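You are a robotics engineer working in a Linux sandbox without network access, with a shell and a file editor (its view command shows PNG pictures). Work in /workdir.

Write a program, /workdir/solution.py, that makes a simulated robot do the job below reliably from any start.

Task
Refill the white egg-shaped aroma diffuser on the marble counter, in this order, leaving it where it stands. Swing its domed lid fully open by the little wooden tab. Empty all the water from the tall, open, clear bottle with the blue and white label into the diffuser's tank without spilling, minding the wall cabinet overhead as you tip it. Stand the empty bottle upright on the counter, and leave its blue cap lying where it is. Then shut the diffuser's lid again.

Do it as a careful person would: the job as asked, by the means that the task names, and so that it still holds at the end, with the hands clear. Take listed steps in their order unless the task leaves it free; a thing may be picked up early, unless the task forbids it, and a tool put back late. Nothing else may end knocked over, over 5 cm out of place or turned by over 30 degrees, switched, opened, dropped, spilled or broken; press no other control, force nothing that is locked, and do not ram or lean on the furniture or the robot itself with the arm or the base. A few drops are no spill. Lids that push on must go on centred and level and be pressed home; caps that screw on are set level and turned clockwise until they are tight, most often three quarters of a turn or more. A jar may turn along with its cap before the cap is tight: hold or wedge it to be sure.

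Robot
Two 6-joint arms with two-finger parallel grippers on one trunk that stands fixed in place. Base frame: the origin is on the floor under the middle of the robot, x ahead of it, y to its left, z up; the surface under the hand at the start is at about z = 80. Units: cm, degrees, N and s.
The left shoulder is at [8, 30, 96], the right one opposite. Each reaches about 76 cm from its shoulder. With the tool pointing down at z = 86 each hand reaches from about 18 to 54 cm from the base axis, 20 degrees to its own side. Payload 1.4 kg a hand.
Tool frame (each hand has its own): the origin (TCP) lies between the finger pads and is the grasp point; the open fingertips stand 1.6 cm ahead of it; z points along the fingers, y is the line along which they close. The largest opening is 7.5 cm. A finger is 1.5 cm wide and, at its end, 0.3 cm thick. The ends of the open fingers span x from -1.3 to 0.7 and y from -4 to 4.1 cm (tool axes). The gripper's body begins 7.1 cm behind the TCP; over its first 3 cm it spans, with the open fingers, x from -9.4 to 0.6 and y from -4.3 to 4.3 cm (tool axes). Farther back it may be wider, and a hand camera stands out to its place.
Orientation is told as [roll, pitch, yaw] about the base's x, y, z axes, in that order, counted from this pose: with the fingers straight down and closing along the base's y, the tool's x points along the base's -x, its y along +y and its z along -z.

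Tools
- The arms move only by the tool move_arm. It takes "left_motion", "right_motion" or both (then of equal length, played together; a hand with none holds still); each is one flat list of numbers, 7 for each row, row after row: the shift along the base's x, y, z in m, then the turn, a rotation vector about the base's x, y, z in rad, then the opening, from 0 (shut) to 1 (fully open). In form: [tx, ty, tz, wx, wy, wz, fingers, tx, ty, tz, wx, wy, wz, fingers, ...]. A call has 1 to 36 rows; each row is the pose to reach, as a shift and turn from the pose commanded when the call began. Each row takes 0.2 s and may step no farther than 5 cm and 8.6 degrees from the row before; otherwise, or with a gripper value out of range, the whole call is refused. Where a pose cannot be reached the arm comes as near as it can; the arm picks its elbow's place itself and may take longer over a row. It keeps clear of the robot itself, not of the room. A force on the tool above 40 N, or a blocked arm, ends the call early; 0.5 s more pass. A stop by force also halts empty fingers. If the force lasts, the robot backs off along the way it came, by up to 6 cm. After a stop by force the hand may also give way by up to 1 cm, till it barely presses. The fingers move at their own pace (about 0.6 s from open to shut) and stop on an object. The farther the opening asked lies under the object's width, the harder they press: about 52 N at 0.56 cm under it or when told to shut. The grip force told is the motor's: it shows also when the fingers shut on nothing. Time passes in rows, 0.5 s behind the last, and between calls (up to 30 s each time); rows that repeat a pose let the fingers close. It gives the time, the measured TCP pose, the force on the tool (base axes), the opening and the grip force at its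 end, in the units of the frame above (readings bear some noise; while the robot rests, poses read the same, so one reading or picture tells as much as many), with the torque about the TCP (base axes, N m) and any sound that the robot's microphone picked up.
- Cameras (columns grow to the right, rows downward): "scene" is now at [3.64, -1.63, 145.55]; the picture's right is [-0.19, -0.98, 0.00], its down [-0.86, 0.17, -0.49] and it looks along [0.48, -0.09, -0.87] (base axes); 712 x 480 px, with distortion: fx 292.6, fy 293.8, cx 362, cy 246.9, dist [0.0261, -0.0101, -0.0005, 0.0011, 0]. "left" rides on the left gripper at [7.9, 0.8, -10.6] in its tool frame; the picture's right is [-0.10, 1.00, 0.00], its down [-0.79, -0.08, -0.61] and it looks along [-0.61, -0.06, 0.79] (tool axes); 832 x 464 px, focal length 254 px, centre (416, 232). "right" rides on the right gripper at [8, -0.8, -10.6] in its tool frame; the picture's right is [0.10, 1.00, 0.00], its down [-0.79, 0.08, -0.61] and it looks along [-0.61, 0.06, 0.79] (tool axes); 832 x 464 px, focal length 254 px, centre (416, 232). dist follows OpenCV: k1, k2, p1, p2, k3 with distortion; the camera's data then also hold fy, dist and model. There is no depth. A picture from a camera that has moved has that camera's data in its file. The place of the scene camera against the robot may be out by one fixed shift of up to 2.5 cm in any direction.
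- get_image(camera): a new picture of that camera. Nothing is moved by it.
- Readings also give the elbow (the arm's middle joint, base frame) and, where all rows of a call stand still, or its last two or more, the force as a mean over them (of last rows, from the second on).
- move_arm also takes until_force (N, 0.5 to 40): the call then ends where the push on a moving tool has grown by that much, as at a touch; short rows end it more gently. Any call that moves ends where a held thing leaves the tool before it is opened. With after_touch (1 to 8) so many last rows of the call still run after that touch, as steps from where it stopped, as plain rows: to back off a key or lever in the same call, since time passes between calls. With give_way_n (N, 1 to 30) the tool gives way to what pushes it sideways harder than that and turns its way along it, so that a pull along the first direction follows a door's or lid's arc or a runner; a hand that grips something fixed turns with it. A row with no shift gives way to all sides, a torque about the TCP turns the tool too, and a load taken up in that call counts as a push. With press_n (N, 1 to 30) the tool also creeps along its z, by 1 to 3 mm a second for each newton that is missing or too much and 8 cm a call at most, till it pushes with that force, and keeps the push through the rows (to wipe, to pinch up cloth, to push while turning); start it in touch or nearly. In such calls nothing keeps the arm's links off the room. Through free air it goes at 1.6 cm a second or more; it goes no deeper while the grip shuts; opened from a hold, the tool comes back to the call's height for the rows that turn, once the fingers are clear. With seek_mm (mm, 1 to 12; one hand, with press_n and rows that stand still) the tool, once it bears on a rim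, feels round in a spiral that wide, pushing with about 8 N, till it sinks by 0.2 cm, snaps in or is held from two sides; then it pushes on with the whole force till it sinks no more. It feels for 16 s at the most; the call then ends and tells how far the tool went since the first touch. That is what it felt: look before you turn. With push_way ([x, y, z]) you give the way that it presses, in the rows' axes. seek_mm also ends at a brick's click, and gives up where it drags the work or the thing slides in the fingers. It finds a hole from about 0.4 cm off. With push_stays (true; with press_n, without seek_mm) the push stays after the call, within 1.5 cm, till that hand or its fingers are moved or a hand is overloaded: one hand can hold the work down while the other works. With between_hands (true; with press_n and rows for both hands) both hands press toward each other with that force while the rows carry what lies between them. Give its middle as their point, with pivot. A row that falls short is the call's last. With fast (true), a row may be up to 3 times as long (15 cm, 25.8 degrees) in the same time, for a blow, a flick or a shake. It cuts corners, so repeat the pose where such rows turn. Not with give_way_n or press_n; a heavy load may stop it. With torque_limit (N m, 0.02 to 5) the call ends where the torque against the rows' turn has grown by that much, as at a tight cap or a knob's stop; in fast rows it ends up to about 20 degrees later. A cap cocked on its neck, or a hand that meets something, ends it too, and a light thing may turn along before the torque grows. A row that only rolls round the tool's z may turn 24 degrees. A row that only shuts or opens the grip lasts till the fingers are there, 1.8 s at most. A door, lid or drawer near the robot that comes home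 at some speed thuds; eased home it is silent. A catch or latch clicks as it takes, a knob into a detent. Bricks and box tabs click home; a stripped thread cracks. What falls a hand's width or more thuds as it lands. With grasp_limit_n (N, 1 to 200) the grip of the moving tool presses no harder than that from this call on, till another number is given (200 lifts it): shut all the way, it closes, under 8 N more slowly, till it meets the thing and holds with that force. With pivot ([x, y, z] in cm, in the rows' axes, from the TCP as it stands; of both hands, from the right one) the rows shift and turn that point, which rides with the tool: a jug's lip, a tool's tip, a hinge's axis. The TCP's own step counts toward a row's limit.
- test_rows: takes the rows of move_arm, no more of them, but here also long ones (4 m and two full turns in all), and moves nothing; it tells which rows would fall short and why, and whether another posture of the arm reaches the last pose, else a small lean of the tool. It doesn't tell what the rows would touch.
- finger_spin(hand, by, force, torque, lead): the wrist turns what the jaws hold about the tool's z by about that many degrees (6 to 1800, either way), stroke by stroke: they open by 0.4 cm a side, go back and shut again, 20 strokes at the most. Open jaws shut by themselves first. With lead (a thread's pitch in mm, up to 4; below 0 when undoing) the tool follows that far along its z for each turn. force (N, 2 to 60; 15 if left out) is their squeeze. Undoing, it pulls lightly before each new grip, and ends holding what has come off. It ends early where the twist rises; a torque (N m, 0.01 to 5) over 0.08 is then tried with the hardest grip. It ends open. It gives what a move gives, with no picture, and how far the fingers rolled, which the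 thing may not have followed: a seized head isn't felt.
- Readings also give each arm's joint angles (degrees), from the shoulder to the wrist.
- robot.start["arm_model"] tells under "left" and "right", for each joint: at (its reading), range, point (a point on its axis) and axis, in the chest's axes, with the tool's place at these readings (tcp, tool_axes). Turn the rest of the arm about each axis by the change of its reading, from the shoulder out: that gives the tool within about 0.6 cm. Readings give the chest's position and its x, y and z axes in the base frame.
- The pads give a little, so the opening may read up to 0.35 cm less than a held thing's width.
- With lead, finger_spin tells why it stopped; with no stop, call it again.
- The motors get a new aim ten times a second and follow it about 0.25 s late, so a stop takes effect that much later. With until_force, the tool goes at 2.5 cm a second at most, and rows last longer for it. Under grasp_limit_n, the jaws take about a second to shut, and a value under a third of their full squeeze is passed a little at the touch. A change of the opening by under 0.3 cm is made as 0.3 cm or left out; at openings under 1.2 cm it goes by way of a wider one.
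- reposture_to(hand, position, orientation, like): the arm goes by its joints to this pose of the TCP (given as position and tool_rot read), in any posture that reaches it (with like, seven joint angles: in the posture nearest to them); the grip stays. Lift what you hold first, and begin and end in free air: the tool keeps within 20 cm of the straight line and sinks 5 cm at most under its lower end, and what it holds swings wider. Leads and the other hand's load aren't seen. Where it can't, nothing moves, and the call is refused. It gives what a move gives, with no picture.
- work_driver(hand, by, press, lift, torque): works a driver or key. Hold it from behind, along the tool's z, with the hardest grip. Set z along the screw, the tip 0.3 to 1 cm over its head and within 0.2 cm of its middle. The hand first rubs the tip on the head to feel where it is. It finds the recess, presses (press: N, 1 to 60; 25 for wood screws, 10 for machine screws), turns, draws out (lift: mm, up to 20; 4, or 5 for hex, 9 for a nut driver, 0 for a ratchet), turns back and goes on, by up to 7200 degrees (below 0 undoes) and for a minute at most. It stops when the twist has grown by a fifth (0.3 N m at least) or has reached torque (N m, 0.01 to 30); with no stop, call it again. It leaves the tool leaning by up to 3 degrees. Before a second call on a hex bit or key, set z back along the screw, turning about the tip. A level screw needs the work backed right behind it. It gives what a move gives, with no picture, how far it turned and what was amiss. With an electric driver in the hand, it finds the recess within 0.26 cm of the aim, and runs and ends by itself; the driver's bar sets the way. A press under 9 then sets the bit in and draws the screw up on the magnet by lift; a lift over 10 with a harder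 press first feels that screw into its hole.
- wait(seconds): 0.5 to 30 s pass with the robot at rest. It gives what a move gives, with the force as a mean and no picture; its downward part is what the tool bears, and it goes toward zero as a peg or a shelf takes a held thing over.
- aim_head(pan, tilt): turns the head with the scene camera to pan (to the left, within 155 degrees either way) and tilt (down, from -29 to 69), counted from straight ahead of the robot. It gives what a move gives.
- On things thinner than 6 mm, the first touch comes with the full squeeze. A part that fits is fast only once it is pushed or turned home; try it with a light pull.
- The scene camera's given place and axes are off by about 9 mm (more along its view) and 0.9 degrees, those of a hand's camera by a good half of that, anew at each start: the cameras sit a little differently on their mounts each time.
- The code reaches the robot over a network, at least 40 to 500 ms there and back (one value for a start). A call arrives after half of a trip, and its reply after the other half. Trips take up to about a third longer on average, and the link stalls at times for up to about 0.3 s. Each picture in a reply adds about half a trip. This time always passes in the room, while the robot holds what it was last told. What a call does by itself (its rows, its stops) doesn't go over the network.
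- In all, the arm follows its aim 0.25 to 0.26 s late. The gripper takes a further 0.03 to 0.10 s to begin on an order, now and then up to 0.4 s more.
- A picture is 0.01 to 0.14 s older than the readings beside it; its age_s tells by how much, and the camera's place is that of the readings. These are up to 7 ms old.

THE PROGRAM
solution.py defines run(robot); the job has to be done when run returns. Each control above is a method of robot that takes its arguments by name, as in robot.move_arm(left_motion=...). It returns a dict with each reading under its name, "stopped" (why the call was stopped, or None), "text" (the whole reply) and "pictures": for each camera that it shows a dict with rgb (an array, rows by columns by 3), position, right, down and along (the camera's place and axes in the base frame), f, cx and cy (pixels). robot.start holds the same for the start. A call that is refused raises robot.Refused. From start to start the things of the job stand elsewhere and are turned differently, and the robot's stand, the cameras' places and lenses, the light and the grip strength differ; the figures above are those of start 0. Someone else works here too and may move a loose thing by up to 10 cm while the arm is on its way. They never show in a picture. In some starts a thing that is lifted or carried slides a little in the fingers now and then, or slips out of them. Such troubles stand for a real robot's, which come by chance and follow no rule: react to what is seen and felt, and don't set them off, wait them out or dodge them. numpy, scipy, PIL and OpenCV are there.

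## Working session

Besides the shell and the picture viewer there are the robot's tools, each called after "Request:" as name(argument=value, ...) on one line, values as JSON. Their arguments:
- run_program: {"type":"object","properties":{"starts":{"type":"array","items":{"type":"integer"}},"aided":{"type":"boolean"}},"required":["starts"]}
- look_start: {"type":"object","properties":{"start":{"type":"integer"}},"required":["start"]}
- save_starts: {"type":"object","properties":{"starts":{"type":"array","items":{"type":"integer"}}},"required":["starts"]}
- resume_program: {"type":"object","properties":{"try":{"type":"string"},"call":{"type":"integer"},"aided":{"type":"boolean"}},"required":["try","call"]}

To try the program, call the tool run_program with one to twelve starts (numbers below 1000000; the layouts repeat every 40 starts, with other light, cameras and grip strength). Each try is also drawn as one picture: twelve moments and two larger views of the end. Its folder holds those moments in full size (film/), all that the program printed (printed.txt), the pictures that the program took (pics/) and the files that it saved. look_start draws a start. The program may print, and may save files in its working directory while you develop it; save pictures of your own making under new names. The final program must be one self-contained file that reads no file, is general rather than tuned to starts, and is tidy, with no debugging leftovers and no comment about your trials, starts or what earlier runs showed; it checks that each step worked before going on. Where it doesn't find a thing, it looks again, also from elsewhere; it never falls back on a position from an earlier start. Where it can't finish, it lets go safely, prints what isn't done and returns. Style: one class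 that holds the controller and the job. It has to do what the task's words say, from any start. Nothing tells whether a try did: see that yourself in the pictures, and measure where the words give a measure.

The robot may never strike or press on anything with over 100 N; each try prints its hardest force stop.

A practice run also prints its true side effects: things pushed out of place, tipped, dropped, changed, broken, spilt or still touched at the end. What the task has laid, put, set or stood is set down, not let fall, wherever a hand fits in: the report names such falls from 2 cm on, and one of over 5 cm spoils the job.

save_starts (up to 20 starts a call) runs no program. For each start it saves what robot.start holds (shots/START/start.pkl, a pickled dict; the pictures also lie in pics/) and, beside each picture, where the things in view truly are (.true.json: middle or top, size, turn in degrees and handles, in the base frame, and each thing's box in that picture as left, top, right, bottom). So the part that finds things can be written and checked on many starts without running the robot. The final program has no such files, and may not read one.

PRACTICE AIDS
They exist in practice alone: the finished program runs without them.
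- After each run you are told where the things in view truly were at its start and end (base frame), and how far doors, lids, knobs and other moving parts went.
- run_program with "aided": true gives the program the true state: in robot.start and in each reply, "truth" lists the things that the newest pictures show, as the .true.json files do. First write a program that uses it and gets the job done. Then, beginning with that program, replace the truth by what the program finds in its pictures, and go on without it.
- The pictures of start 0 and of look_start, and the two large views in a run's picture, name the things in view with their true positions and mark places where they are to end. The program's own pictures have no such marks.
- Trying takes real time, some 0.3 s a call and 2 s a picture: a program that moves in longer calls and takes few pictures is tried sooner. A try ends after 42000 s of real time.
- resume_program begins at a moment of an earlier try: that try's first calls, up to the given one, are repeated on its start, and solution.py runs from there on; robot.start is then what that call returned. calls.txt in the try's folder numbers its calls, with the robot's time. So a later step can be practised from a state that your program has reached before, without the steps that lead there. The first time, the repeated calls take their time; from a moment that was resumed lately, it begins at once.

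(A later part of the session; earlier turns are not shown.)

View /workdir/v/a.png

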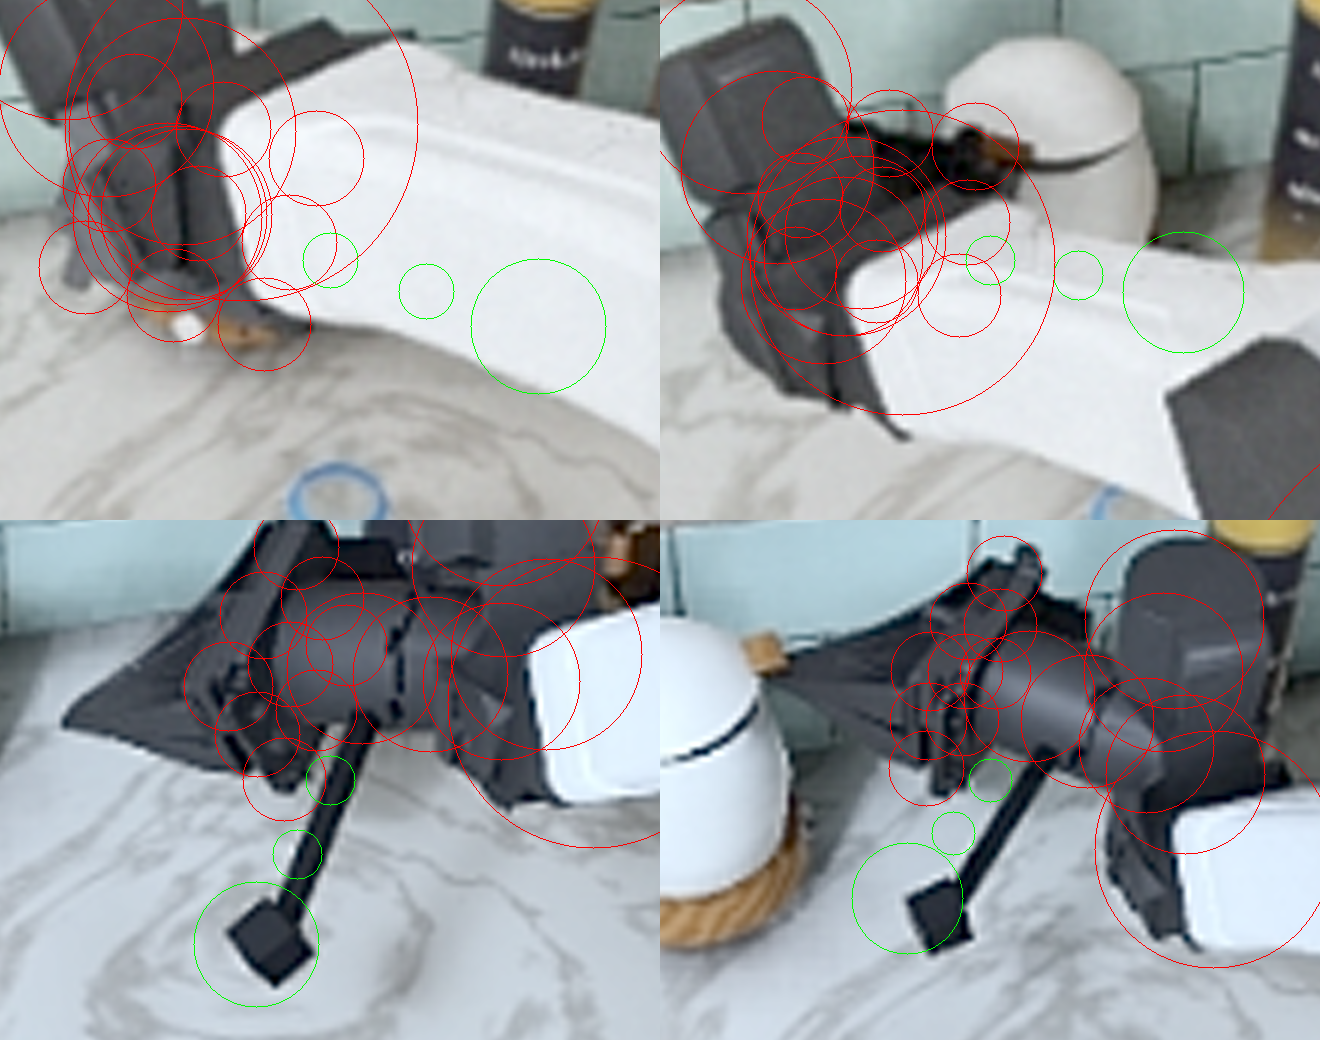

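```bash
cd /workdir; cat src/00_head.py; cat build.sh
```

```text
"""Refill the aroma diffuser: open its lid, empty the bottle into it, stand the bottle up, shut the lid.

Lengths are in cm and angles in radians. One Kalman filter holds where the things are and how far
the arms and cameras are from their readings; it is fed by fitting outlines to the pictures. Every
motion is planned with the arm's own kinematics against a model of the room.
"""
import math
from types import SimpleNamespace

import cv2
import numpy as np
from scipy.ndimage import distance_transform_edt, grey_erosion, map_coordinates
from scipy.spatial.transform import Rotation

DEG = math.pi / 180
UP = np.array([0.0, 0.0, 1.0])
HANDS = ("right", "left")
CAMERAS = ("scene",) + HANDS
OTHER = {"right": "left", "left": "right"}
SIDE = {"right": 1, "left": -1}
THINGS = ("bottle", "diffuser")

# The arm, from the shoulder out.
ARM_BASE = {hand: np.array([6.0, -30.0 * side, 96.0]) for hand, side in SIDE.items()}
SHOULDER, UPPER_ARM, FOREARM, WRIST, HAND, CRANK = 2.0, 26.4, 25.22, 7.4, 16.62, 4.4
FOREARM_BEND = 13.76 * DEG
JOINT_LOW = np.radians([-140, -84, 24, -86, 8, -116])
JOINT_HIGH = np.radians([140, 114, 166, 86, 172, 116])
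# How far friction makes each joint trail its command, and how much more for each cm of reach.
JOINT_FRICTION = np.radians([[0.2, 0, 0.5, 0.33, 0.24, 0.28], [0, 0.019, 0, 0, 0, 0]])
# The trunk's platform and shoulders as boxes (middle, half size), alike to the left and right.
TRUNK = np.array([[[0, 0, 80], [17.0, 43, 6.5]], [[0, 30, 80], [11.5, 4.5, 21]]])
REST = np.radians([-4, -36, 119, 62, 90, 0])
# Where the head looks, and how the arms are turned from their rest, to see the counter anew.
LOOKS = ((-12, 50, [0, 0, 0, 0, 0, 0]), (-25, 56, [14, 0, -6, 4, 0, 0]), (0, 46, [4, -6, 0, -6, -15, 0]))
TOOL_DOWN = np.diag([-1.0, 1.0, -1.0])
FULL_OPENING = 7.5
CAMERA_PLACE = {"right": np.array([8.02, -0.75, -10.52]), "left": np.array([7.91, 0.86, -10.63])}
CAMERA_AXES = {hand: np.array([[0.0975 * side, 0.9952, 0.0], [-0.7871, 0.0771 * side, -0.612],
                               [-0.6091, 0.0596 * side, 0.7908]]).T for hand, side in SIDE.items()}
# A finger's outline as its own camera sees it (tool axes, y counted outward from the pad).
FINGER_OUTLINE = np.array([[-3.51, 0, -2.4], [-0.7, 0, 1.6], [0.59, 0, 1.6], [0.59, 0.26, 1.6],
                           [0.71, 0.66, -1.22], [0.74, 1.88, -4.2]])
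FINGER_HULL = np.vstack([FINGER_OUTLINE, [[0.8, 2.6, -5.4], [0.8, 2.6, -6.5], [0.8, 0, -6.5], [-5, 0, -4]]])
PALM_HULL = np.array([[x, y, z] for x in (-9.2, 0.8) for y in (-4.5, 4.5) for z in (-5.4, -8.3)])
# Points on the ends of the shut fingers.
FINGERTIP = np.array([0.0, 0.0, 1.6])
FINGERTIP_POINTS = np.array([[0.6 - share * (1.3 + 0.7 * back), side * (0.26 + 0.145 * back), 1.6 - back]
                             for back in (0, 0.25, 0.5, 0.8, 1.1, 1.5, 1.9, 2.4, 3.0, 3.8)
                             for share in (0, 0.3, 0.65, 1) for side in (1, -1)])
# Balls (x, y, z, radius) that hold a finger and the rest of the hand; the first of them are the fingers' ends.
FINGER_BALLS = np.array([[-0.45, 0.13, 1.35, 0.3], [0.35, 0.13, 1.35, 0.3], [-1.3, 0.2, 0, 0.45], [0.3, 0.2, 0, 0.45],
                         [-2.3, 0.35, -1.5, 0.6], [0.2, 0.35, -1.5, 0.6], [-3.3, 0.6, -3.2, 0.9], [-0.1, 0.7, -3.2, 1.0],
                         [-0.4, 1.3, -5.2, 1.4], [-4.2, 1.3, -5.0, 1.4], [-7.7, 1.2, -5.3, 1.5]])
TIP_BALLS = 14
HAND_BALLS = np.array([[x, y, -7.2, 1.8] for x in (-7.8, -4.3, -0.7) for y in (-3.2, 0, 3.2)]
                      + [[-4.4, 0, z, 3.1] for z in (-10.5, -13.5, -16.5)]
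                      + [[8.6, 0, -11.3, 2.4], [4.5, 0, -11.3, 1.0], [1, 0, -11.3, 1.0]])

# The furniture, and the centimetre grid on which the things that stand about are mapped.
COUNTER, COUNTER_DEPTH = 80.0, 55.0
MAP_CORNER, MAP_SIZE = np.array([15.0, -62.0, COUNTER]), (72, 112, 40)
TILE_HEIGHT, TALLEST = 15.08, 24.0
CABINET_HEIGHT, CABINET_DEPTH = 50.0, 25.0
SOCKET_HEIGHT, PLUGS_HALF = 22.0, np.array([4.0, 6.0, 3.2])
TILE_THICKNESS = 0.8

# The diffuser as (radius, height) profiles; its x axis points from the hinge to the tab.
FOOT_PROFILE = np.array([[5.34, 0.0], [6.08, 1.2], [5.9, 3.6]])
BODY_PROFILE = np.array([[5.28, 3.6], [5.56, 5.5], [5.22, 8.3], [4.63, 11.0]])
DOME_PROFILE = np.array([[4.62, 11.05], [3.25, 12.9], [1.8, 13.65], [0.3, 14.1]])
HINGE = np.array([-4.8, 0.0, 11.1])
TAB_MIDDLE, TAB_HALF = np.array([4.94, 0.0, 11.5]), np.array([0.79, 1.11, 0.18])
# Where its cord turns toward the socket.
CORD_LOOP = np.array([-10.0, 0.0, 2.5])
LID_OPEN, OPEN_WITHIN, SHUT_WITHIN = 105 * DEG, 7 * DEG, 3.5 * DEG
# Ways to touch the lid: at a spot of the dome or (None) at the tab, with shut fingers (0) or one open finger.
LIFTING = ((None, 0), (None, 1), (None, -1))
SHUTTING = (((2.0, 0.0), 0), ((1.5, 3.0), 0), ((1.5, -3.0), 0)) + LIFTING
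DIFFUSER_SPREAD = [2.5, 2.5, 0.15, 1.3 * DEG, 1.3 * DEG, 0.25]

# The bottle: its profile, and the heights of its blue band, label line and neck ring.
BOTTLE_RADIUS, BOTTLE_HEIGHT, NECK_RADIUS = 3.39, 18.8, 1.51
BOTTLE_PROFILE = np.array([[3.4, 0.0], [3.4, 13.5], [1.6, 17.0], [1.5, 18.8]])
BOTTLE_BALLS = np.array([[0, 0, z, r] for z, r in ((2.4, 3.8), (5.5, 3.7), (8.5, 3.7), (11.5, 3.7), (15, 2.7), (17.6, 1.8))])
BAND_LOW, BAND_HIGH, LABEL_TOP, NECK_RING = 2.49, 4.12, 11.45, 17.31
LIP = np.array([1.25, 0.0, BOTTLE_HEIGHT])
BOTTLE_SPREAD = [2.5, 2.5, 0.03, 0.003, 0.003]
# How far a thing may have been nudged on the counter, and the bottle may have slid in the fingers.
NUDGE = {"diffuser": np.array([0.9, 0.9, 0, 0.005, 0.005, 0.12]), "bottle": np.array([0.9, 0.9, 0, 0, 0])}
SLIP, SLIDES = np.array([1.2, 0.05, 0.8, 5 * DEG, 8 * DEG]), (0, 2, 4, -2)
# Ways to hold it (the tool's dip, the height of the grip), and from how far behind and above the hand may come.
GRIPS = ((13 * DEG, 9.1), (18 * DEG, 7.8), (7 * DEG, 10.4))
APPROACHES = ((7.0, 1.5), (5.0, 6.0))
LIFT, SQUEEZE = 4.0, 20
# The pour: the tilt; how far the lip stays short of the tank's middle, and over its rim; how much it draws
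# back for each cm that it has to be higher; how much that matters, as a longer fall splashes; and how
# little room will do round the balls that stand for the hand and the bottle.
POUR = np.array([[0, 11, 12, 0, 0.1, 0.5], [15, 8.7, 10.8, 0, 0.1, 0.5], [30, 6.2, 8.7, 0, 0.1, 0.5], [44, 4.0, 6.5, 0, 0.1, 0.5],
                 [56, 2.7, 5.2, 0, 0.1, 0.5], [68, 1.6, 4.3, 0, 0.1, 0.3], [80, 0.6, 3.2, 0.1, 0.6, -0.2],
                 [92, 0.1, 2.4, 0.3, 3.5, -0.6], [102, 0.7, 2.1, 0.45, 4, -0.6], [109, 0.5, 1.9, 0.35, 2.5, -0.6],
                 [115, 0.35, 1.8, 0.2, 0.8, -0.2], [120, 0.15, 1.8, 0.1, 0.3, 0], [125, 0.05, 1.8, 0.1, 0.15, 0.2],
                 [129, 0, 1.8, 0.1, 0.1, 0.2]]) * [DEG, 1, 1, 1, 1, 1]
# The tilts at which the aim is checked while no water runs yet, and then the tilt row by row:
# in one brisk sweep, as a thin stream splashes.
DRY_TILTS = np.radians([44, 68])
WET_TILTS = np.radians(np.r_[69, 71, np.linspace(73.5, 104, 13), np.linspace(105.5, 112, 6), np.linspace(113.6, 129, 11)])
DRAINED = 124 * DEG

# Plans that cost less than EASY need no better; those over FEASIBLE touch something or overrun a joint.
EASY, FEASIBLE = 2.5, 50
MOST_STEPS = 18

# Kinds of outline, told along the outline's outward normal.
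COOLER, WARMER, BLUE_LINE, ANY_EDGE, TILE_EDGE, BRIGHTER = range(6)


def unit(v):
    return v / (np.linalg.norm(v, axis=-1, keepdims=True) + 1e-12)


def about(axis, angle):
    """Rotation matrices about the x (0), y (1) or z (2) axis."""
    angle = np.asarray(angle, float)
    i, j = (axis + 1) % 3, (axis + 2) % 3
    m = np.zeros(angle.shape + (3, 3))
    m[..., axis, axis] = 1
    m[..., i, i] = m[..., j, j] = np.cos(angle)
    m[..., j, i] = np.sin(angle)
    m[..., i, j] = -m[..., j, i]
    return m


def turn(vector):
    """The rotation matrices of rotation vectors."""
    return Rotation.from_rotvec(vector).as_matrix()


def turn_vector(matrix):
    return Rotation.from_matrix(matrix).as_rotvec()


def tilted(xy):
    return turn([xy[0], xy[1], 0.0])


def rotate(matrix, vector):
    return np.einsum("...ij,...j->...i", matrix, vector)


def along(points, at):
    """Places on the broken lines through rows of points, with at running from 0 to 1."""
    at = np.asarray(at) * (points.shape[-2] - 1)
    k = np.minimum(at.astype(int), points.shape[-2] - 2)
    return points[..., k, :] + (points[..., k + 1, :] - points[..., k, :]) * (at - k)[..., None]


def tool_axes(heading, dip, roll):
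    """Axes of a tool that points at a heading, dips under the level and is rolled about its fingers."""
    return about(2, heading) @ about(1, np.asarray(dip) - math.pi / 2) @ TOOL_DOWN @ about(2, roll)


def circle(radius, height, count=32):
    a = np.arange(count) * 2 * math.pi / count
    return np.column_stack([radius * np.cos(a), radius * np.sin(a), np.full(count, height)])


def revolve(profile):
    return np.vstack([circle(r, z) for r, z in profile])


def profile_distance(profile, points):
    """Signed distance, a little short at the edges, from the convex solid that a profile sweeps out."""
    r, z = np.hypot(points[..., 0], points[..., 1]), points[..., 2]
    side = -np.inf
    for (r0, z0), (r1, z1) in zip(profile[:-1], profile[1:]):
        side = np.maximum(side, ((r - r0) * (z1 - z0) - (z - z0) * (r1 - r0)) / math.hypot(r1 - r0, z1 - z0))
    return np.maximum(side, np.maximum(profile[0, 1] - z, z - profile[-1, 1]))


def box_distance(middle, half, points):
    d = np.abs(points - middle) - half
    return np.linalg.norm(np.maximum(d, 0), axis=-1) + np.minimum(d.max(-1), 0)


def forward(hand, q):
    """The joints' places and the tool's pose for joint angles q (any leading shape)."""
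    side, q = SIDE[hand], np.asarray(q, float)
    swing = about(2, side * q[..., 0])
    pitch = q[..., 1] + q[..., 2] + q[..., 3]
    shoulder = ARM_BASE[hand] + SHOULDER * swing[..., 0]
    elbow = shoulder + UPPER_ARM * (swing @ about(1, q[..., 1]))[..., 2]
    wrist = elbow + FOREARM * (swing @ about(1, q[..., 1] + q[..., 2] - FOREARM_BEND))[..., 2]
    link = swing @ about(1, pitch)
    knuckle = wrist + WRIST * link[..., 2]
    axes = link @ about(0, side * (q[..., 4] - math.pi / 2)) @ about(2, side * q[..., 5])
    tcp = knuckle + HAND * axes[..., 2] + CRANK * axes[..., 0]
    return SimpleNamespace(shoulder=shoulder, elbow=elbow, wrist=wrist, knuckle=knuckle,
                           motor=-link[..., 0], tcp=tcp, axes=axes)


def inverse(hand, tcp, axes):
    """Joint angles for tool poses; a pose out of reach gets an elbow angle below its range."""
    side = SIDE[hand]
    w = tcp - HAND * axes[..., 2] - CRANK * axes[..., 0] - ARM_BASE[hand]
    swing = np.arctan2(w[..., 1], w[..., 0])
    local = about(2, -swing) @ axes
    z, x = local[..., 2], local[..., 0]
    pitch = np.arctan2(z[..., 0], z[..., 2]) % (2 * math.pi)
    u = np.hypot(w[..., 0], w[..., 1]) - SHOULDER - WRIST * np.sin(pitch)
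    v = w[..., 2] - WRIST * np.cos(pitch)
    c = (u * u + v * v - UPPER_ARM ** 2 - FOREARM ** 2) / (2 * UPPER_ARM * FOREARM)
    bend = np.arccos(np.clip(c, -1, 1))
    lift = np.arctan2(u, v) - np.arctan2(FOREARM * np.sin(bend), UPPER_ARM + FOREARM * np.cos(bend))
    elbow = bend + FOREARM_BEND - np.maximum(c - 1, 0)
    x0 = np.stack([np.cos(pitch), np.zeros_like(pitch), -np.sin(pitch)], -1)
    roll = np.arctan2((x * np.cross(z, x0)).sum(-1), (x * x0).sum(-1))
    return np.stack([side * swing, lift, elbow, pitch - lift - elbow,
                     math.pi / 2 - side * np.arcsin(np.clip(z[..., 1], -1, 1)), side * roll], -1)


def friction(q):
    arm = forward("right", q)
    return JOINT_FRICTION[0] + JOINT_FRICTION[1] * np.linalg.norm((arm.knuckle - arm.shoulder)[:2])


def joint_room(q):
    """How far the joint nearest to an end of its range is from it."""
    return np.minimum(q - JOINT_LOW, JOINT_HIGH - q).min(-1)


def shortfall(value, wanted, leeway=0.0):
    """A cost that grows as a margin is used up, and is unbearable once its leeway is gone too."""
    return 4 * np.maximum(1 - value / wanted, 0) ** 2 + 120 * np.maximum(-value / wanted, 0) + 1000 * (value < -leeway)


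def cheapest_path(layers, toll):
    """The cheapest way through layers of costs on a grid, by one cell a layer at most; toll is by axis."""
    offsets = np.indices((3,) * len(toll)) - 1
    fees = np.tensordot(toll, np.abs(offsets), 1)
    totals = [layers[0]]
    for layer in layers[1:]:
        totals.append(layer + grey_erosion(totals[-1], structure=-fees, mode="nearest"))
    cells = [np.array(np.unravel_index(np.argmin(totals[-1]), layers[0].shape))]
    for total in totals[-2::-1]:
        near = np.clip(cells[-1] + offsets.reshape(len(toll), -1).T, 0, np.array(total.shape) - 1)
        cells.append(near[np.argmin(total[tuple(near.T)] + fees.ravel())])
    return np.array(cells[::-1]), totals[-1].min() / len(layers)


def smoothed(points, cost):
    """A path with its corners rounded off as far as that costs little."""
    limit = cost(points) + 0.25
    for _ in range(12):
        rounder = np.vstack([points[0], (points[:-2] + 4 * points[1:-1] + points[2:]) / 6, points[-1]])
        if cost(rounder) > limit:
            break
        points = rounder
    return points


def grid(*axes):
    return np.stack(np.meshgrid(*axes, indexing="ij"), -1)


class Trouble(Exception):
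    """Something did not go as planned."""


class DiffuserRefill:
    """The controller and the job."""

    def __init__(self, robot):
        self.robot = robot
        self.random = np.random.default_rng(0)
        self.joints, self.width = {}, {}
        self.read(robot.start)
        self.command = {hand: self.joints[hand].copy() for hand in HANDS}
        self.sag = {hand: np.zeros(6) for hand in HANDS}
        self.opening = {hand: FULL_OPENING for hand in HANDS}
        self.pictured_at = {hand: self.joints[hand].copy() for hand in HANDS}
        self.holder = None
        self.home = None
        self.pour_cost = 0.0
        self.lid_touched = self.emptied = False
        self.setbacks = 0
        self.unseen = {name: 0 for name in THINGS}
        self.stops = {hand: [] for hand in HANDS}
        self.grip_axes = np.eye(3)
        self.clutter = np.full(MAP_SIZE, 50.0)
        self.side_wall = -45.0
        self.start_filter()

#!/bin/bash
cd /workdir; cat src/*.py > dev/core.py; cat src/*.py "$@" > solution.py
```

```bash
cd /workdir; cat src/20_motion.py
```

```text
    # ------------------------------------------------------------------ moving

    def read(self, reply):
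        for hand in HANDS:
            axes = Rotation.from_euler("xyz", reply[hand + "_tool_rot"], degrees=True).as_matrix() @ TOOL_DOWN
            told = np.radians(np.delete(reply[hand + "_joint angles"], 2))
            exact = inverse(hand, np.array(reply[hand + "_position"]), axes)
            self.joints[hand] = exact if np.abs(exact - told).max() < 0.25 * DEG else told
            self.width[hand] = reply[hand + "_gripper_width"]

    def send(self, hand, path, **options):
        """Command a row for each posture; tell whether all of them ran."""
        while len(path):
            start, aim = forward(hand, self.command[hand]), forward(hand, path)
            turns = turn_vector(aim.axes @ start.axes.T)
            count = min(36, np.argmax(np.r_[np.linalg.norm(turns, axis=1), math.pi] > 110 * DEG))
            rows = np.column_stack([(aim.tcp - start.tcp) / 100, turns, np.full(len(path), self.opening[hand] / FULL_OPENING)])
            reply = self.robot.move_arm(**{hand + "_motion": rows[:count].ravel().tolist()}, **options)
            self.read(reply)
            if reply["stopped"] or "out of reach" in reply["text"]:
                self.command[hand] = self.joints[hand].copy()
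                if self.holder == hand and "left the tool" in str(reply["stopped"]):
                    self.let_go()
                    raise Trouble("the bottle slipped out of the fingers")
                return False
            self.command[hand], path = path[count - 1], path[count:]
        return True

    def lead(self, hand, postures):
        """Go through some postures, one a row, leading each joint by its sag and its friction."""
        lead, rows = self.command[hand] - self.sag[hand] - self.joints[hand], []
        for posture, step in zip(postures, np.diff(postures, axis=0, prepend=self.joints[hand][None])):
            lead = np.clip(lead + 4 * step, -friction(posture), friction(posture))
            rows.append(np.clip(posture + self.sag[hand] + lead, JOINT_LOW - 3 * DEG, JOINT_HIGH + 3 * DEG))
        if not self.send(hand, np.array([(self.command[hand] + rows[0]) / 2] + rows)):
            self.give_way(hand)

    def give_way(self, hand):
        """Take the push off an arm that something holds back, and remember where that was."""
        self.stops[hand].append(self.joints[hand].copy())
        self.sag[hand] = np.zeros(6)
        self.send(hand, np.linspace(self.command[hand], self.joints[hand], 5)[1:])
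        raise Trouble(f"the {hand} arm was held back on its way")

    def follow(self, hand, path, speed=15.0):
        """Go through some postures at up to that many cm a second."""
        path = np.vstack([self.joints[hand], path])
        path = along(path, np.linspace(0, 1, 20 * len(path) - 19))
        arm = forward(hand, path)
        turns = np.linalg.norm(turn_vector(arm.axes[1:] @ arm.axes[:-1].transpose(0, 2, 1)), axis=1)
        steps = np.maximum(np.linalg.norm(np.diff(arm.tcp, axis=0), axis=1), turns * 28)
        reach = np.r_[0, np.cumsum(steps + 1e-9)]
        count = math.ceil(reach[-1] / (0.2 * speed)) + 2
        pace = np.minimum(np.minimum(np.arange(count), np.arange(count)[::-1]) + 1, 3)
        self.lead(hand, along(path, np.interp(np.cumsum(pace) / pace.sum() * reach[-1], reach, np.linspace(0, 1, len(path)))))

    @staticmethod
    def apart(hand, one, another):
        return np.linalg.norm(forward(hand, one).tcp - forward(hand, another).tcp)

    def miss(self, hand, goal):
        return self.apart(hand, goal, self.joints[hand])

    def settle(self, hand, goal, tolerance=0.2):
        """Correct a hand in free air till its readings show a posture."""
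        for _ in range(3):
            if self.miss(hand, goal) < tolerance and np.abs(goal - self.joints[hand]).max() < 1.5 * DEG:
                return
            self.note_sag(hand)
            self.follow(hand, goal, 4.0)

    def note_sag(self, hand, limit=3.5):
        """Put what friction can't explain of the joints' lag down to the load, up to a limit in cm."""
        q = self.joints[hand]
        self.sag[hand] = np.clip(self.sag[hand], self.command[hand] - q - friction(q), self.command[hand] - q + friction(q))
        if self.miss(hand, q + self.sag[hand]) > limit or np.abs(self.sag[hand]).max() > 2 * DEG * limit:
            self.give_way(hand)

    def push(self, hand, path, tries, speed=4.0):
        """Follow a short path against a resistance, pushing harder as long as the hand stays behind."""
        goal = forward(hand, path[-1]).tcp
        way = unit(goal - forward(hand, path[0]).tcp)
        for _ in range(tries):
            self.follow(hand, path, speed)
            path = path[-1:]
            self.note("push", hand, 0, path[0])
            if (goal - forward(hand, self.joints[hand]).tcp) @ way < 0.8:
                break
            self.note_sag(hand, 6.0)
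        self.sag[hand] = np.zeros(6)

    def grip(self, hand, opening, **options):
        if opening != self.opening[hand]:
            self.opening[hand] = opening
            self.send(hand, np.tile(self.command[hand], (4, 1)), **options)
```

```bash
cd /workdir; cat src/30_plan.py
```

```text
    # ------------------------------------------------------------------ clearance

    @staticmethod
    def spheres(arm, width, held=None):
        """Centres and radii of balls that together hold the arm, its hand and a bottle in it."""
        finger = FINGER_BALLS + [0, width / 2, 0, 0]
        balls = np.vstack([np.stack([finger, finger * [1, -1, 1, 1]], 1).reshape(-1, 4), HAND_BALLS])
        links = [(arm.knuckle + 4.5 * arm.motor, 3.5), (arm.knuckle + 7.5 * arm.motor, 3.8), (arm.elbow, 6.5),
                 (arm.wrist + 1.2 * arm.motor, 5.1), ((arm.wrist + arm.knuckle) / 2 + 2 * arm.motor, 3.5)]
        links += [(arm.elbow + (arm.wrist - arm.elbow) * t + 2.5 * (1 - t) * UP, 4.6) for t in (0.25, 0.45, 0.65, 0.85)]
        tcp, axes = arm.tcp[..., None, :], np.swapaxes(arm.axes, -1, -2)
        centres = [tcp + balls[:, :3] @ axes, np.stack([centre for centre, _ in links], -2)]
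        radii = [balls[:, 3], [radius for _, radius in links]]
        if held is not None:
            centres.append(tcp + (held[0] + BOTTLE_BALLS[:, :3] @ held[1].T) @ axes)
            radii.append(BOTTLE_BALLS[:, 3])
        return np.concatenate(centres, -2), np.concatenate(radii)

    def from_clutter(self, points):
        cells = np.moveaxis(points - MAP_CORNER, -1, 0)
        return map_coordinates(self.clutter, cells, order=1, mode="nearest")

    def from_lid(self, points, angle=None):
        origin, axes = self.lid(angle=angle)
        points = (points - origin) @ axes
        return np.minimum(profile_distance(DOME_PROFILE, points), box_distance(TAB_MIDDLE, TAB_HALF, points))

    def from_diffuser(self, points, angle=None):
        origin, axes = self.diffuser()
        body = (points - origin) @ axes
        return np.minimum.reduce([profile_distance(FOOT_PROFILE, body), profile_distance(BODY_PROFILE, body), self.from_lid(points, angle)])

    def from_bottle(self, points):
        foot, axes = self.bottle()
        return profile_distance(BOTTLE_PROFILE, (points - foot) @ axes)

    def gaps(self, hand, q, width=None, held=None, bottle=True, swinging=None, finger=0, pouring=False):
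        """How clear the arm is of everything in each of these postures.

        held is the pose in the hand of a bottle yet to be taken; bottle=False leaves the bottle out;
        swinging is the lid's angle while the fingertips, or that of one finger, work at it;
        pouring lets the bottle close to the tank.
        """
        held = self.bottle_in_hand() if held is None and bottle and self.holder == hand else held
        centres, radii = self.spheres(self.arm(hand, q), self.opening[hand] if width is None else width, held)
        wall, number = self.get("wall")[0], np.arange(len(radii))
        tips = (number < TIP_BALLS) & (finger * (-1) ** number >= 0)
        other = self.arm(OTHER[hand], self.joints[OTHER[hand]])
        cabinet = np.array([wall, 0, COUNTER + CABINET_HEIGHT + 40]), np.array([CABINET_DEPTH + 1, 90, 41])
        distances = [centres[..., 2] - COUNTER + 0.8, centres[..., 1] - self.side_wall,
                     wall - centres[..., 0] + np.where(tips, TILE_THICKNESS, -0.3), box_distance(*cabinet, centres),
                     *(box_distance(*box, np.abs(centres)) for box in TRUNK), self.from_clutter(centres),
                     np.linalg.norm(centres - (other.knuckle + other.tcp) / 2, axis=-1) - 13]
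        if pouring:
            in_bottle = number >= len(radii) - len(BOTTLE_BALLS)
            distances += [self.from_diffuser(centres) + 9 * in_bottle, self.from_lid(centres) + 0.6 * in_bottle]
        elif swinging is None:
            distances.append(self.from_diffuser(centres))
        else:
            distances.append(self.from_diffuser(centres, swinging) + 0.6 + 9 * tips)
        if bottle and held is None:
            distances.append(self.from_bottle(centres))
        return (np.minimum.reduce(distances) - radii).min(-1)

    def wariness(self, hand, q):
        """A cost for coming near the postures in which the arm has been stopped."""
        return sum(12 * np.exp(-(((q - stop) / (15 * DEG)) ** 2).sum(-1)) for stop in self.stops[hand])

    def strain(self, hand, q, least=0.5, **case):
        """The cost of postures: how near they come to things, to the ends of the joints and to a straight elbow."""
        stretch = np.maximum(2 - q[..., 2] / JOINT_LOW[2], 0)
        cost = shortfall(joint_room(q), 6 * DEG) + 4 * stretch ** 2 + self.wariness(hand, q)
        able = cost < 1000
        cost[able] += shortfall(self.gaps(hand, q[able], **case) - least, 2.5 - least, 1.6)
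        return cost

    def route(self, hand, start, goal, spread, postures=lambda q: q):
        """Postures from start to goal, by way of two points chosen for a short and clear path."""
        ends = np.array([start, goal])
        floor = min(0.8, self.gaps(hand, postures(ends)).min() - 0.3)
        for attempt in range(4):
            vias, width = along(ends, [1 / 3, 2 / 3]), np.array([spread, spread]) * (1 + 0.4 * attempt)
            for turn_of_search in range(9):
                tries = vias + width * self.random.normal(size=(200, 2, len(start)))
                tries[0] = vias
                lines = np.concatenate([np.tile(ends[:1], (200, 1, 1)), tries, np.tile(ends[1:], (200, 1, 1))], 1)
                q = postures(along(lines, np.linspace(0, 1, 31)))
                arm, gaps, room = forward(hand, q), self.gaps(hand, q), joint_room(q)
                steps = sum(np.linalg.norm(np.diff(p, axis=1), axis=-1) for p in (arm.tcp, arm.knuckle, 8 * q))
                worry = (1 + np.maximum(3 - gaps, 0) ** 2 + 60 * np.maximum(floor + 0.4 - gaps, 0)
                         + 600 * np.maximum(DEG - room, 0) + self.wariness(hand, q))
                order = np.argsort(((steps + 1) * np.maximum(worry[:, 1:], worry[:, :-1])).sum(1))
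                vias, width = tries[order[0]], 0.3 * width + 0.6 * tries[order[:15]].std(0)
                if turn_of_search == 0 and order[0] == 0 and gaps[0].min() > 3:
                    break
            q = postures(along(lines[order[0]], np.linspace(0, 1, 61)))
            if self.gaps(hand, q).min() > floor and joint_room(q).min() > min(0, joint_room(q[[0, -1]]).min() - 0.001):
                return q
        raise Trouble(f"no clear way for the {hand} arm")

    # ------------------------------------------------------------------ planning for the lid

    @staticmethod
    def on_tab(points, angle, way):
        """Where in the lid's frame each set of fingertip points bears on the tab, and how doubtful that is.

        way is 1 for the tab's underside and -1 for its top.
        """
        tip = np.tile(TAB_MIDDLE, (len(points), 1))

        def top(slack):
            outside = np.maximum(points[..., 0] + tip[:, :1] - TAB_MIDDLE[0] - TAB_HALF[0], np.abs(points[..., 1]) - TAB_HALF[1])
            return (way * points[..., 2] - 3 * np.maximum(outside - slack, 0)).max(1)

        for _ in range(4):
            tip[:, 2] = TAB_MIDDLE[2] - way * (TAB_HALF[2] + top(0))
            placed = points + tip[:, None]
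            gap = profile_distance(DOME_PROFILE, placed).min(1)
            if angle < 20 * DEG:
                below = (placed - HINGE) @ about(1, -angle).T + HINGE
                gap = np.minimum(gap, profile_distance(BODY_PROFILE, below).min(1))
            tip[:, 0] = np.clip(tip[:, 0] + 0.15 - gap, 4.4, 7.0)
        return tip, top(0.15) - top(-0.6) + 3 * np.maximum(0.05 - gap, 0)

    @staticmethod
    def on_dome(points, spot):
        """Where in the lid's frame each set of fingertip points bears on a spot of the dome, and how doubtful that is."""
        def top(slack):
            surface = np.interp(np.linalg.norm(points[..., :2] + spot, axis=-1) - slack, *DOME_PROFILE[::-1].T, right=0)
            return (surface - points[..., 2]).max(1)

        return np.outer(top(0), UP) + [*spot, 0], top(0.25) - top(-0.25)

    def on_lid(self, plan, axes, angle):
        """For each set of tool axes, the TCP at which the fingertips bear on the lid as planned, and how doubtful that is."""
        origin, lid_axes = self.lid(angle=angle)
        points = FINGERTIP_POINTS - FINGERTIP
        points[:, 1] *= plan.finger * points[:, 1] >= 0
        points = points @ np.swapaxes(lid_axes.T @ axes, -1, -2)
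        tip, doubt = self.on_dome(points, plan.spot) if plan.spot else self.on_tab(points, angle, plan.way)
        return origin + tip @ lid_axes.T - axes @ plan.tip, doubt

    def swing_costs(self, plan, axes, angle):
        """What it costs to push the lid as planned, at one of its angles, with each of some sets of tool axes."""
        hand, (origin, lid_axes) = plan.hand, self.lid(angle=angle)
        tip = [*plan.spot, DOME_PROFILE[2, 1]] if plan.spot else TAB_MIDDLE + [0.2, 0, -0.5 * plan.way]
        rough = self.solve(hand, origin + lid_axes @ tip - axes @ plan.tip, axes)
        able = (joint_room(rough) > -3 * DEG) & (plan.way * axes[:, :, 2] @ lid_axes[:, 2] > -0.8)
        costs = np.full(len(axes), 2000.0)
        if able.any():
            tcp, doubt = self.on_lid(plan, axes[able], angle)
            lid = max(angle, self.get("lid")[0]) if plan.way > 0 else angle
            costs[able] = (3 * doubt ** 2 + 1000 * (doubt > 2.2) + (np.linalg.norm(tcp - ARM_BASE[hand], axis=1) / 70) ** 3
                           + self.strain(hand, self.solve(hand, tcp, axes[able]), width=plan.opening, swinging=lid,
                                         finger=plan.finger, bottle=plan.bottle))
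        return costs * (3 if angle == plan.angles[0] else 1)

    def plan_swing(self, start, end, bottle=True):
        """The hand, the touch and the hand's turn at each angle that best push the lid from start to end."""
        way, plans = np.sign(end - start), []
        angles = np.linspace(start, end, math.ceil(abs(end - start) / (10.6 * DEG)) + 1)
        choices = np.radians(grid(np.arange(-72, 89, 8), np.arange(-16, 65, 8), np.arange(-108, 109, 12)))
        axes = tool_axes(*choices.reshape(-1, 3).T)
        for spot, finger in LIFTING if way > 0 else SHUTTING:
            for hand in HANDS:
                plan = SimpleNamespace(hand=hand, spot=spot, finger=finger, way=way, angles=angles, bottle=bottle,
                                       opening=abs(finger) * FULL_OPENING, tip=FINGERTIP + [0, finger * FULL_OPENING / 2, 0])
                layers = np.array([self.swing_costs(plan, axes, angle) for angle in angles])
                cells, plan.cost = cheapest_path(layers.reshape((-1,) + choices.shape[:-1]), [0.4, 0.4, 0.15])
                plan.turns = choices[tuple(cells.T)]
                plans.append(plan)
            plan = min(plans, key=lambda plan: plan.cost)
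            if plan.cost < EASY:
                break
        plan.turns = smoothed(plan.turns, lambda turns: np.mean(
            [self.swing_costs(plan, tool_axes(*one[:, None]), angle) for one, angle in zip(turns, angles)]))
        return plan

    def swing_postures(self, plan, angles, leads=0.0):
        """The postures of a swing at these angles of the lid, with the fingertips that far ahead of the touch."""
        postures = []
        for angle, lead in np.broadcast(angles, leads):
            at = np.clip((angle - plan.angles[0]) / (plan.angles[-1] - plan.angles[0]), 0, 1)
            axes = tool_axes(*along(plan.turns, [at]).T)
            tcp = self.on_lid(plan, axes, angle)[0] + lead * plan.way * self.lid(angle=angle)[1][:, 2]
            postures.append(self.solve(plan.hand, tcp, axes)[0])
        return np.array(postures)

    def fully_open(self):
        """The angle at which the lid meets its stop, or the wall if that comes first."""
        angles = np.linspace(LID_OPEN, math.pi / 2, 16)
        origin, axes = self.lid(angle=angles)
        reach = (origin[:, None] + revolve(DOME_PROFILE) @ np.swapaxes(axes, 1, 2))[..., 0].max(1)
        return angles[reach < self.get("wall")[0] + TILE_THICKNESS].max(initial=angles[-1])

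    def way_out(self, hand, q, length=5.0):
        """The straight shift that best gets the fingers clear of the diffuser, and the arm of the standing bottle."""
        arm, lengths = self.arm(hand, q), np.linspace(0, length, 9)[1:]
        shifts = unit(self.random.normal(size=(500, 1, 3))) * lengths[:, None]
        fingers = FINGERTIP_POINTS + np.sign(FINGERTIP_POINTS) * [0, self.opening[hand] / 2, 0]
        points = arm.tcp + fingers @ arm.axes.T + shifts[..., None, :]
        centres, radii = self.spheres(arm, self.opening[hand])
        free = np.minimum(self.from_diffuser(points).min(-1), (self.from_bottle(centres + shifts[..., None, :]) - radii).min(-1) + 0.4)
        strain = self.strain(hand, self.solve(hand, arm.tcp + shifts, arm.axes), swinging=self.get("lid")[0], bottle=False)
        return shifts[np.argmax((free / (lengths + 0.6)).min(1) - 0.06 * strain.mean(1)), -1]

    def shifted(self, hand, q, shift, shares):
        """Postures at some shares of a straight shift of the tool."""
        arm = self.arm(hand, q)
        return self.solve(hand, arm.tcp + np.multiply.outer(shares, shift), arm.axes)

    # ------------------------------------------------------------------ planning for the bottle

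    @staticmethod
    def held_by(grip):
        """The bottle's foot and axes in the hand that has taken it in one of the GRIPS."""
        axes = tool_axes(0, grip[0], 0).T
        return axes @ [0, 0, -grip[1]], axes

    def holding(self, hand, held, foot, axes):
        """The postures that give a held bottle these poses."""
        tool = axes @ held[1].T
        return self.solve(hand, foot - rotate(tool, held[0]), tool)

    def beside(self, hand, held, foot, approach, share):
        """The postures that lie that share of an approach (heading, length, rise) short of holding an upright bottle."""
        share, axes = np.asarray(share)[..., None], about(2, approach[..., 0])
        shift = share ** 2 * approach[..., 2:] * UP - share * approach[..., 1:2] * axes[..., 0]
        return self.holding(hand, held, foot + shift, axes)

    def standing_costs(self, hand, held, places):
        """For each place on the counter, the cost and approach of the best way to take or leave the bottle there."""
        approaches = np.array([[heading * DEG, *way] for heading in range(-100, 101, 8) for way in APPROACHES])
        feet = np.column_stack([places, np.full(len(places), COUNTER)])[:, None]
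        cost = sum(self.strain(hand, self.beside(hand, held, feet + lift * UP, approaches, share), width=FULL_OPENING, bottle=False)
                   for share, lift in ((0, 0), (0.5, 0), (1, 0), (0, LIFT)))
        cost += 0.5 * (self.beside(hand, held, feet, approaches, 0)[..., 4] - math.pi / 2) ** 2 + 0.7 * approaches[:, 2]
        return cost.min(1), approaches[cost.argmin(1)]

    def pour_postures(self, hand, held, stages, choices):
        """Postures at rows of POUR, for choices of heading, way of tipping from it, extra height and shift aside."""
        tilt, short, height, carry = np.moveaxis(stages, -1, 0)[:4]
        heading, side, extra, aside = np.moveaxis(choices, -1, 0)
        toward = about(2, heading + side)
        tipped = toward @ about(1, tilt)
        origin, axes = self.diffuser()
        offset = np.stack([-short - carry * extra, aside, height + extra], -1)
        lip = origin + axes @ (BODY_PROFILE[-1, 1] * UP) + rotate(toward, offset)
        return self.holding(hand, held, lip - tipped @ LIP, tipped @ about(2, -side))

    def plan_pour(self, hand, held):
        """The best way for this hand to tip the bottle over the open tank."""
        def costs(stage, choices):
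            risk = choices[..., 2] * (1 + 0.2 * choices[..., 2]) + choices[..., 3] ** 2 + 0.4 * np.cos(choices[..., 1]) ** 2
            return risk * stage[4] + self.strain(
                hand, self.pour_postures(hand, held, stage, choices), least=stage[5], width=2 * BOTTLE_RADIUS, held=held, pouring=True)

        choices = grid(np.radians(np.arange(-100, 101, 10)), np.radians(np.arange(-90, 91, 10)),
                       [0, 1, 2.2, 4, 6], [-1.6, -0.8, 0, 0.8, 1.6])
        cells, cost = cheapest_path(np.array([costs(stage, choices) for stage in POUR]), [0.4, 0.4, 0.1, 0.2])
        path = smoothed(choices[tuple(cells.T)], lambda path: np.mean([costs(stage, one[None]) for stage, one in zip(POUR, path)]))
        overhang = ((PALM_HULL - held[0]) @ held[1][:, 2]).max() - BOTTLE_HEIGHT
        return SimpleNamespace(choices=path, cost=cost + 2 * max(overhang - 0.9, 0) ** 2)
```

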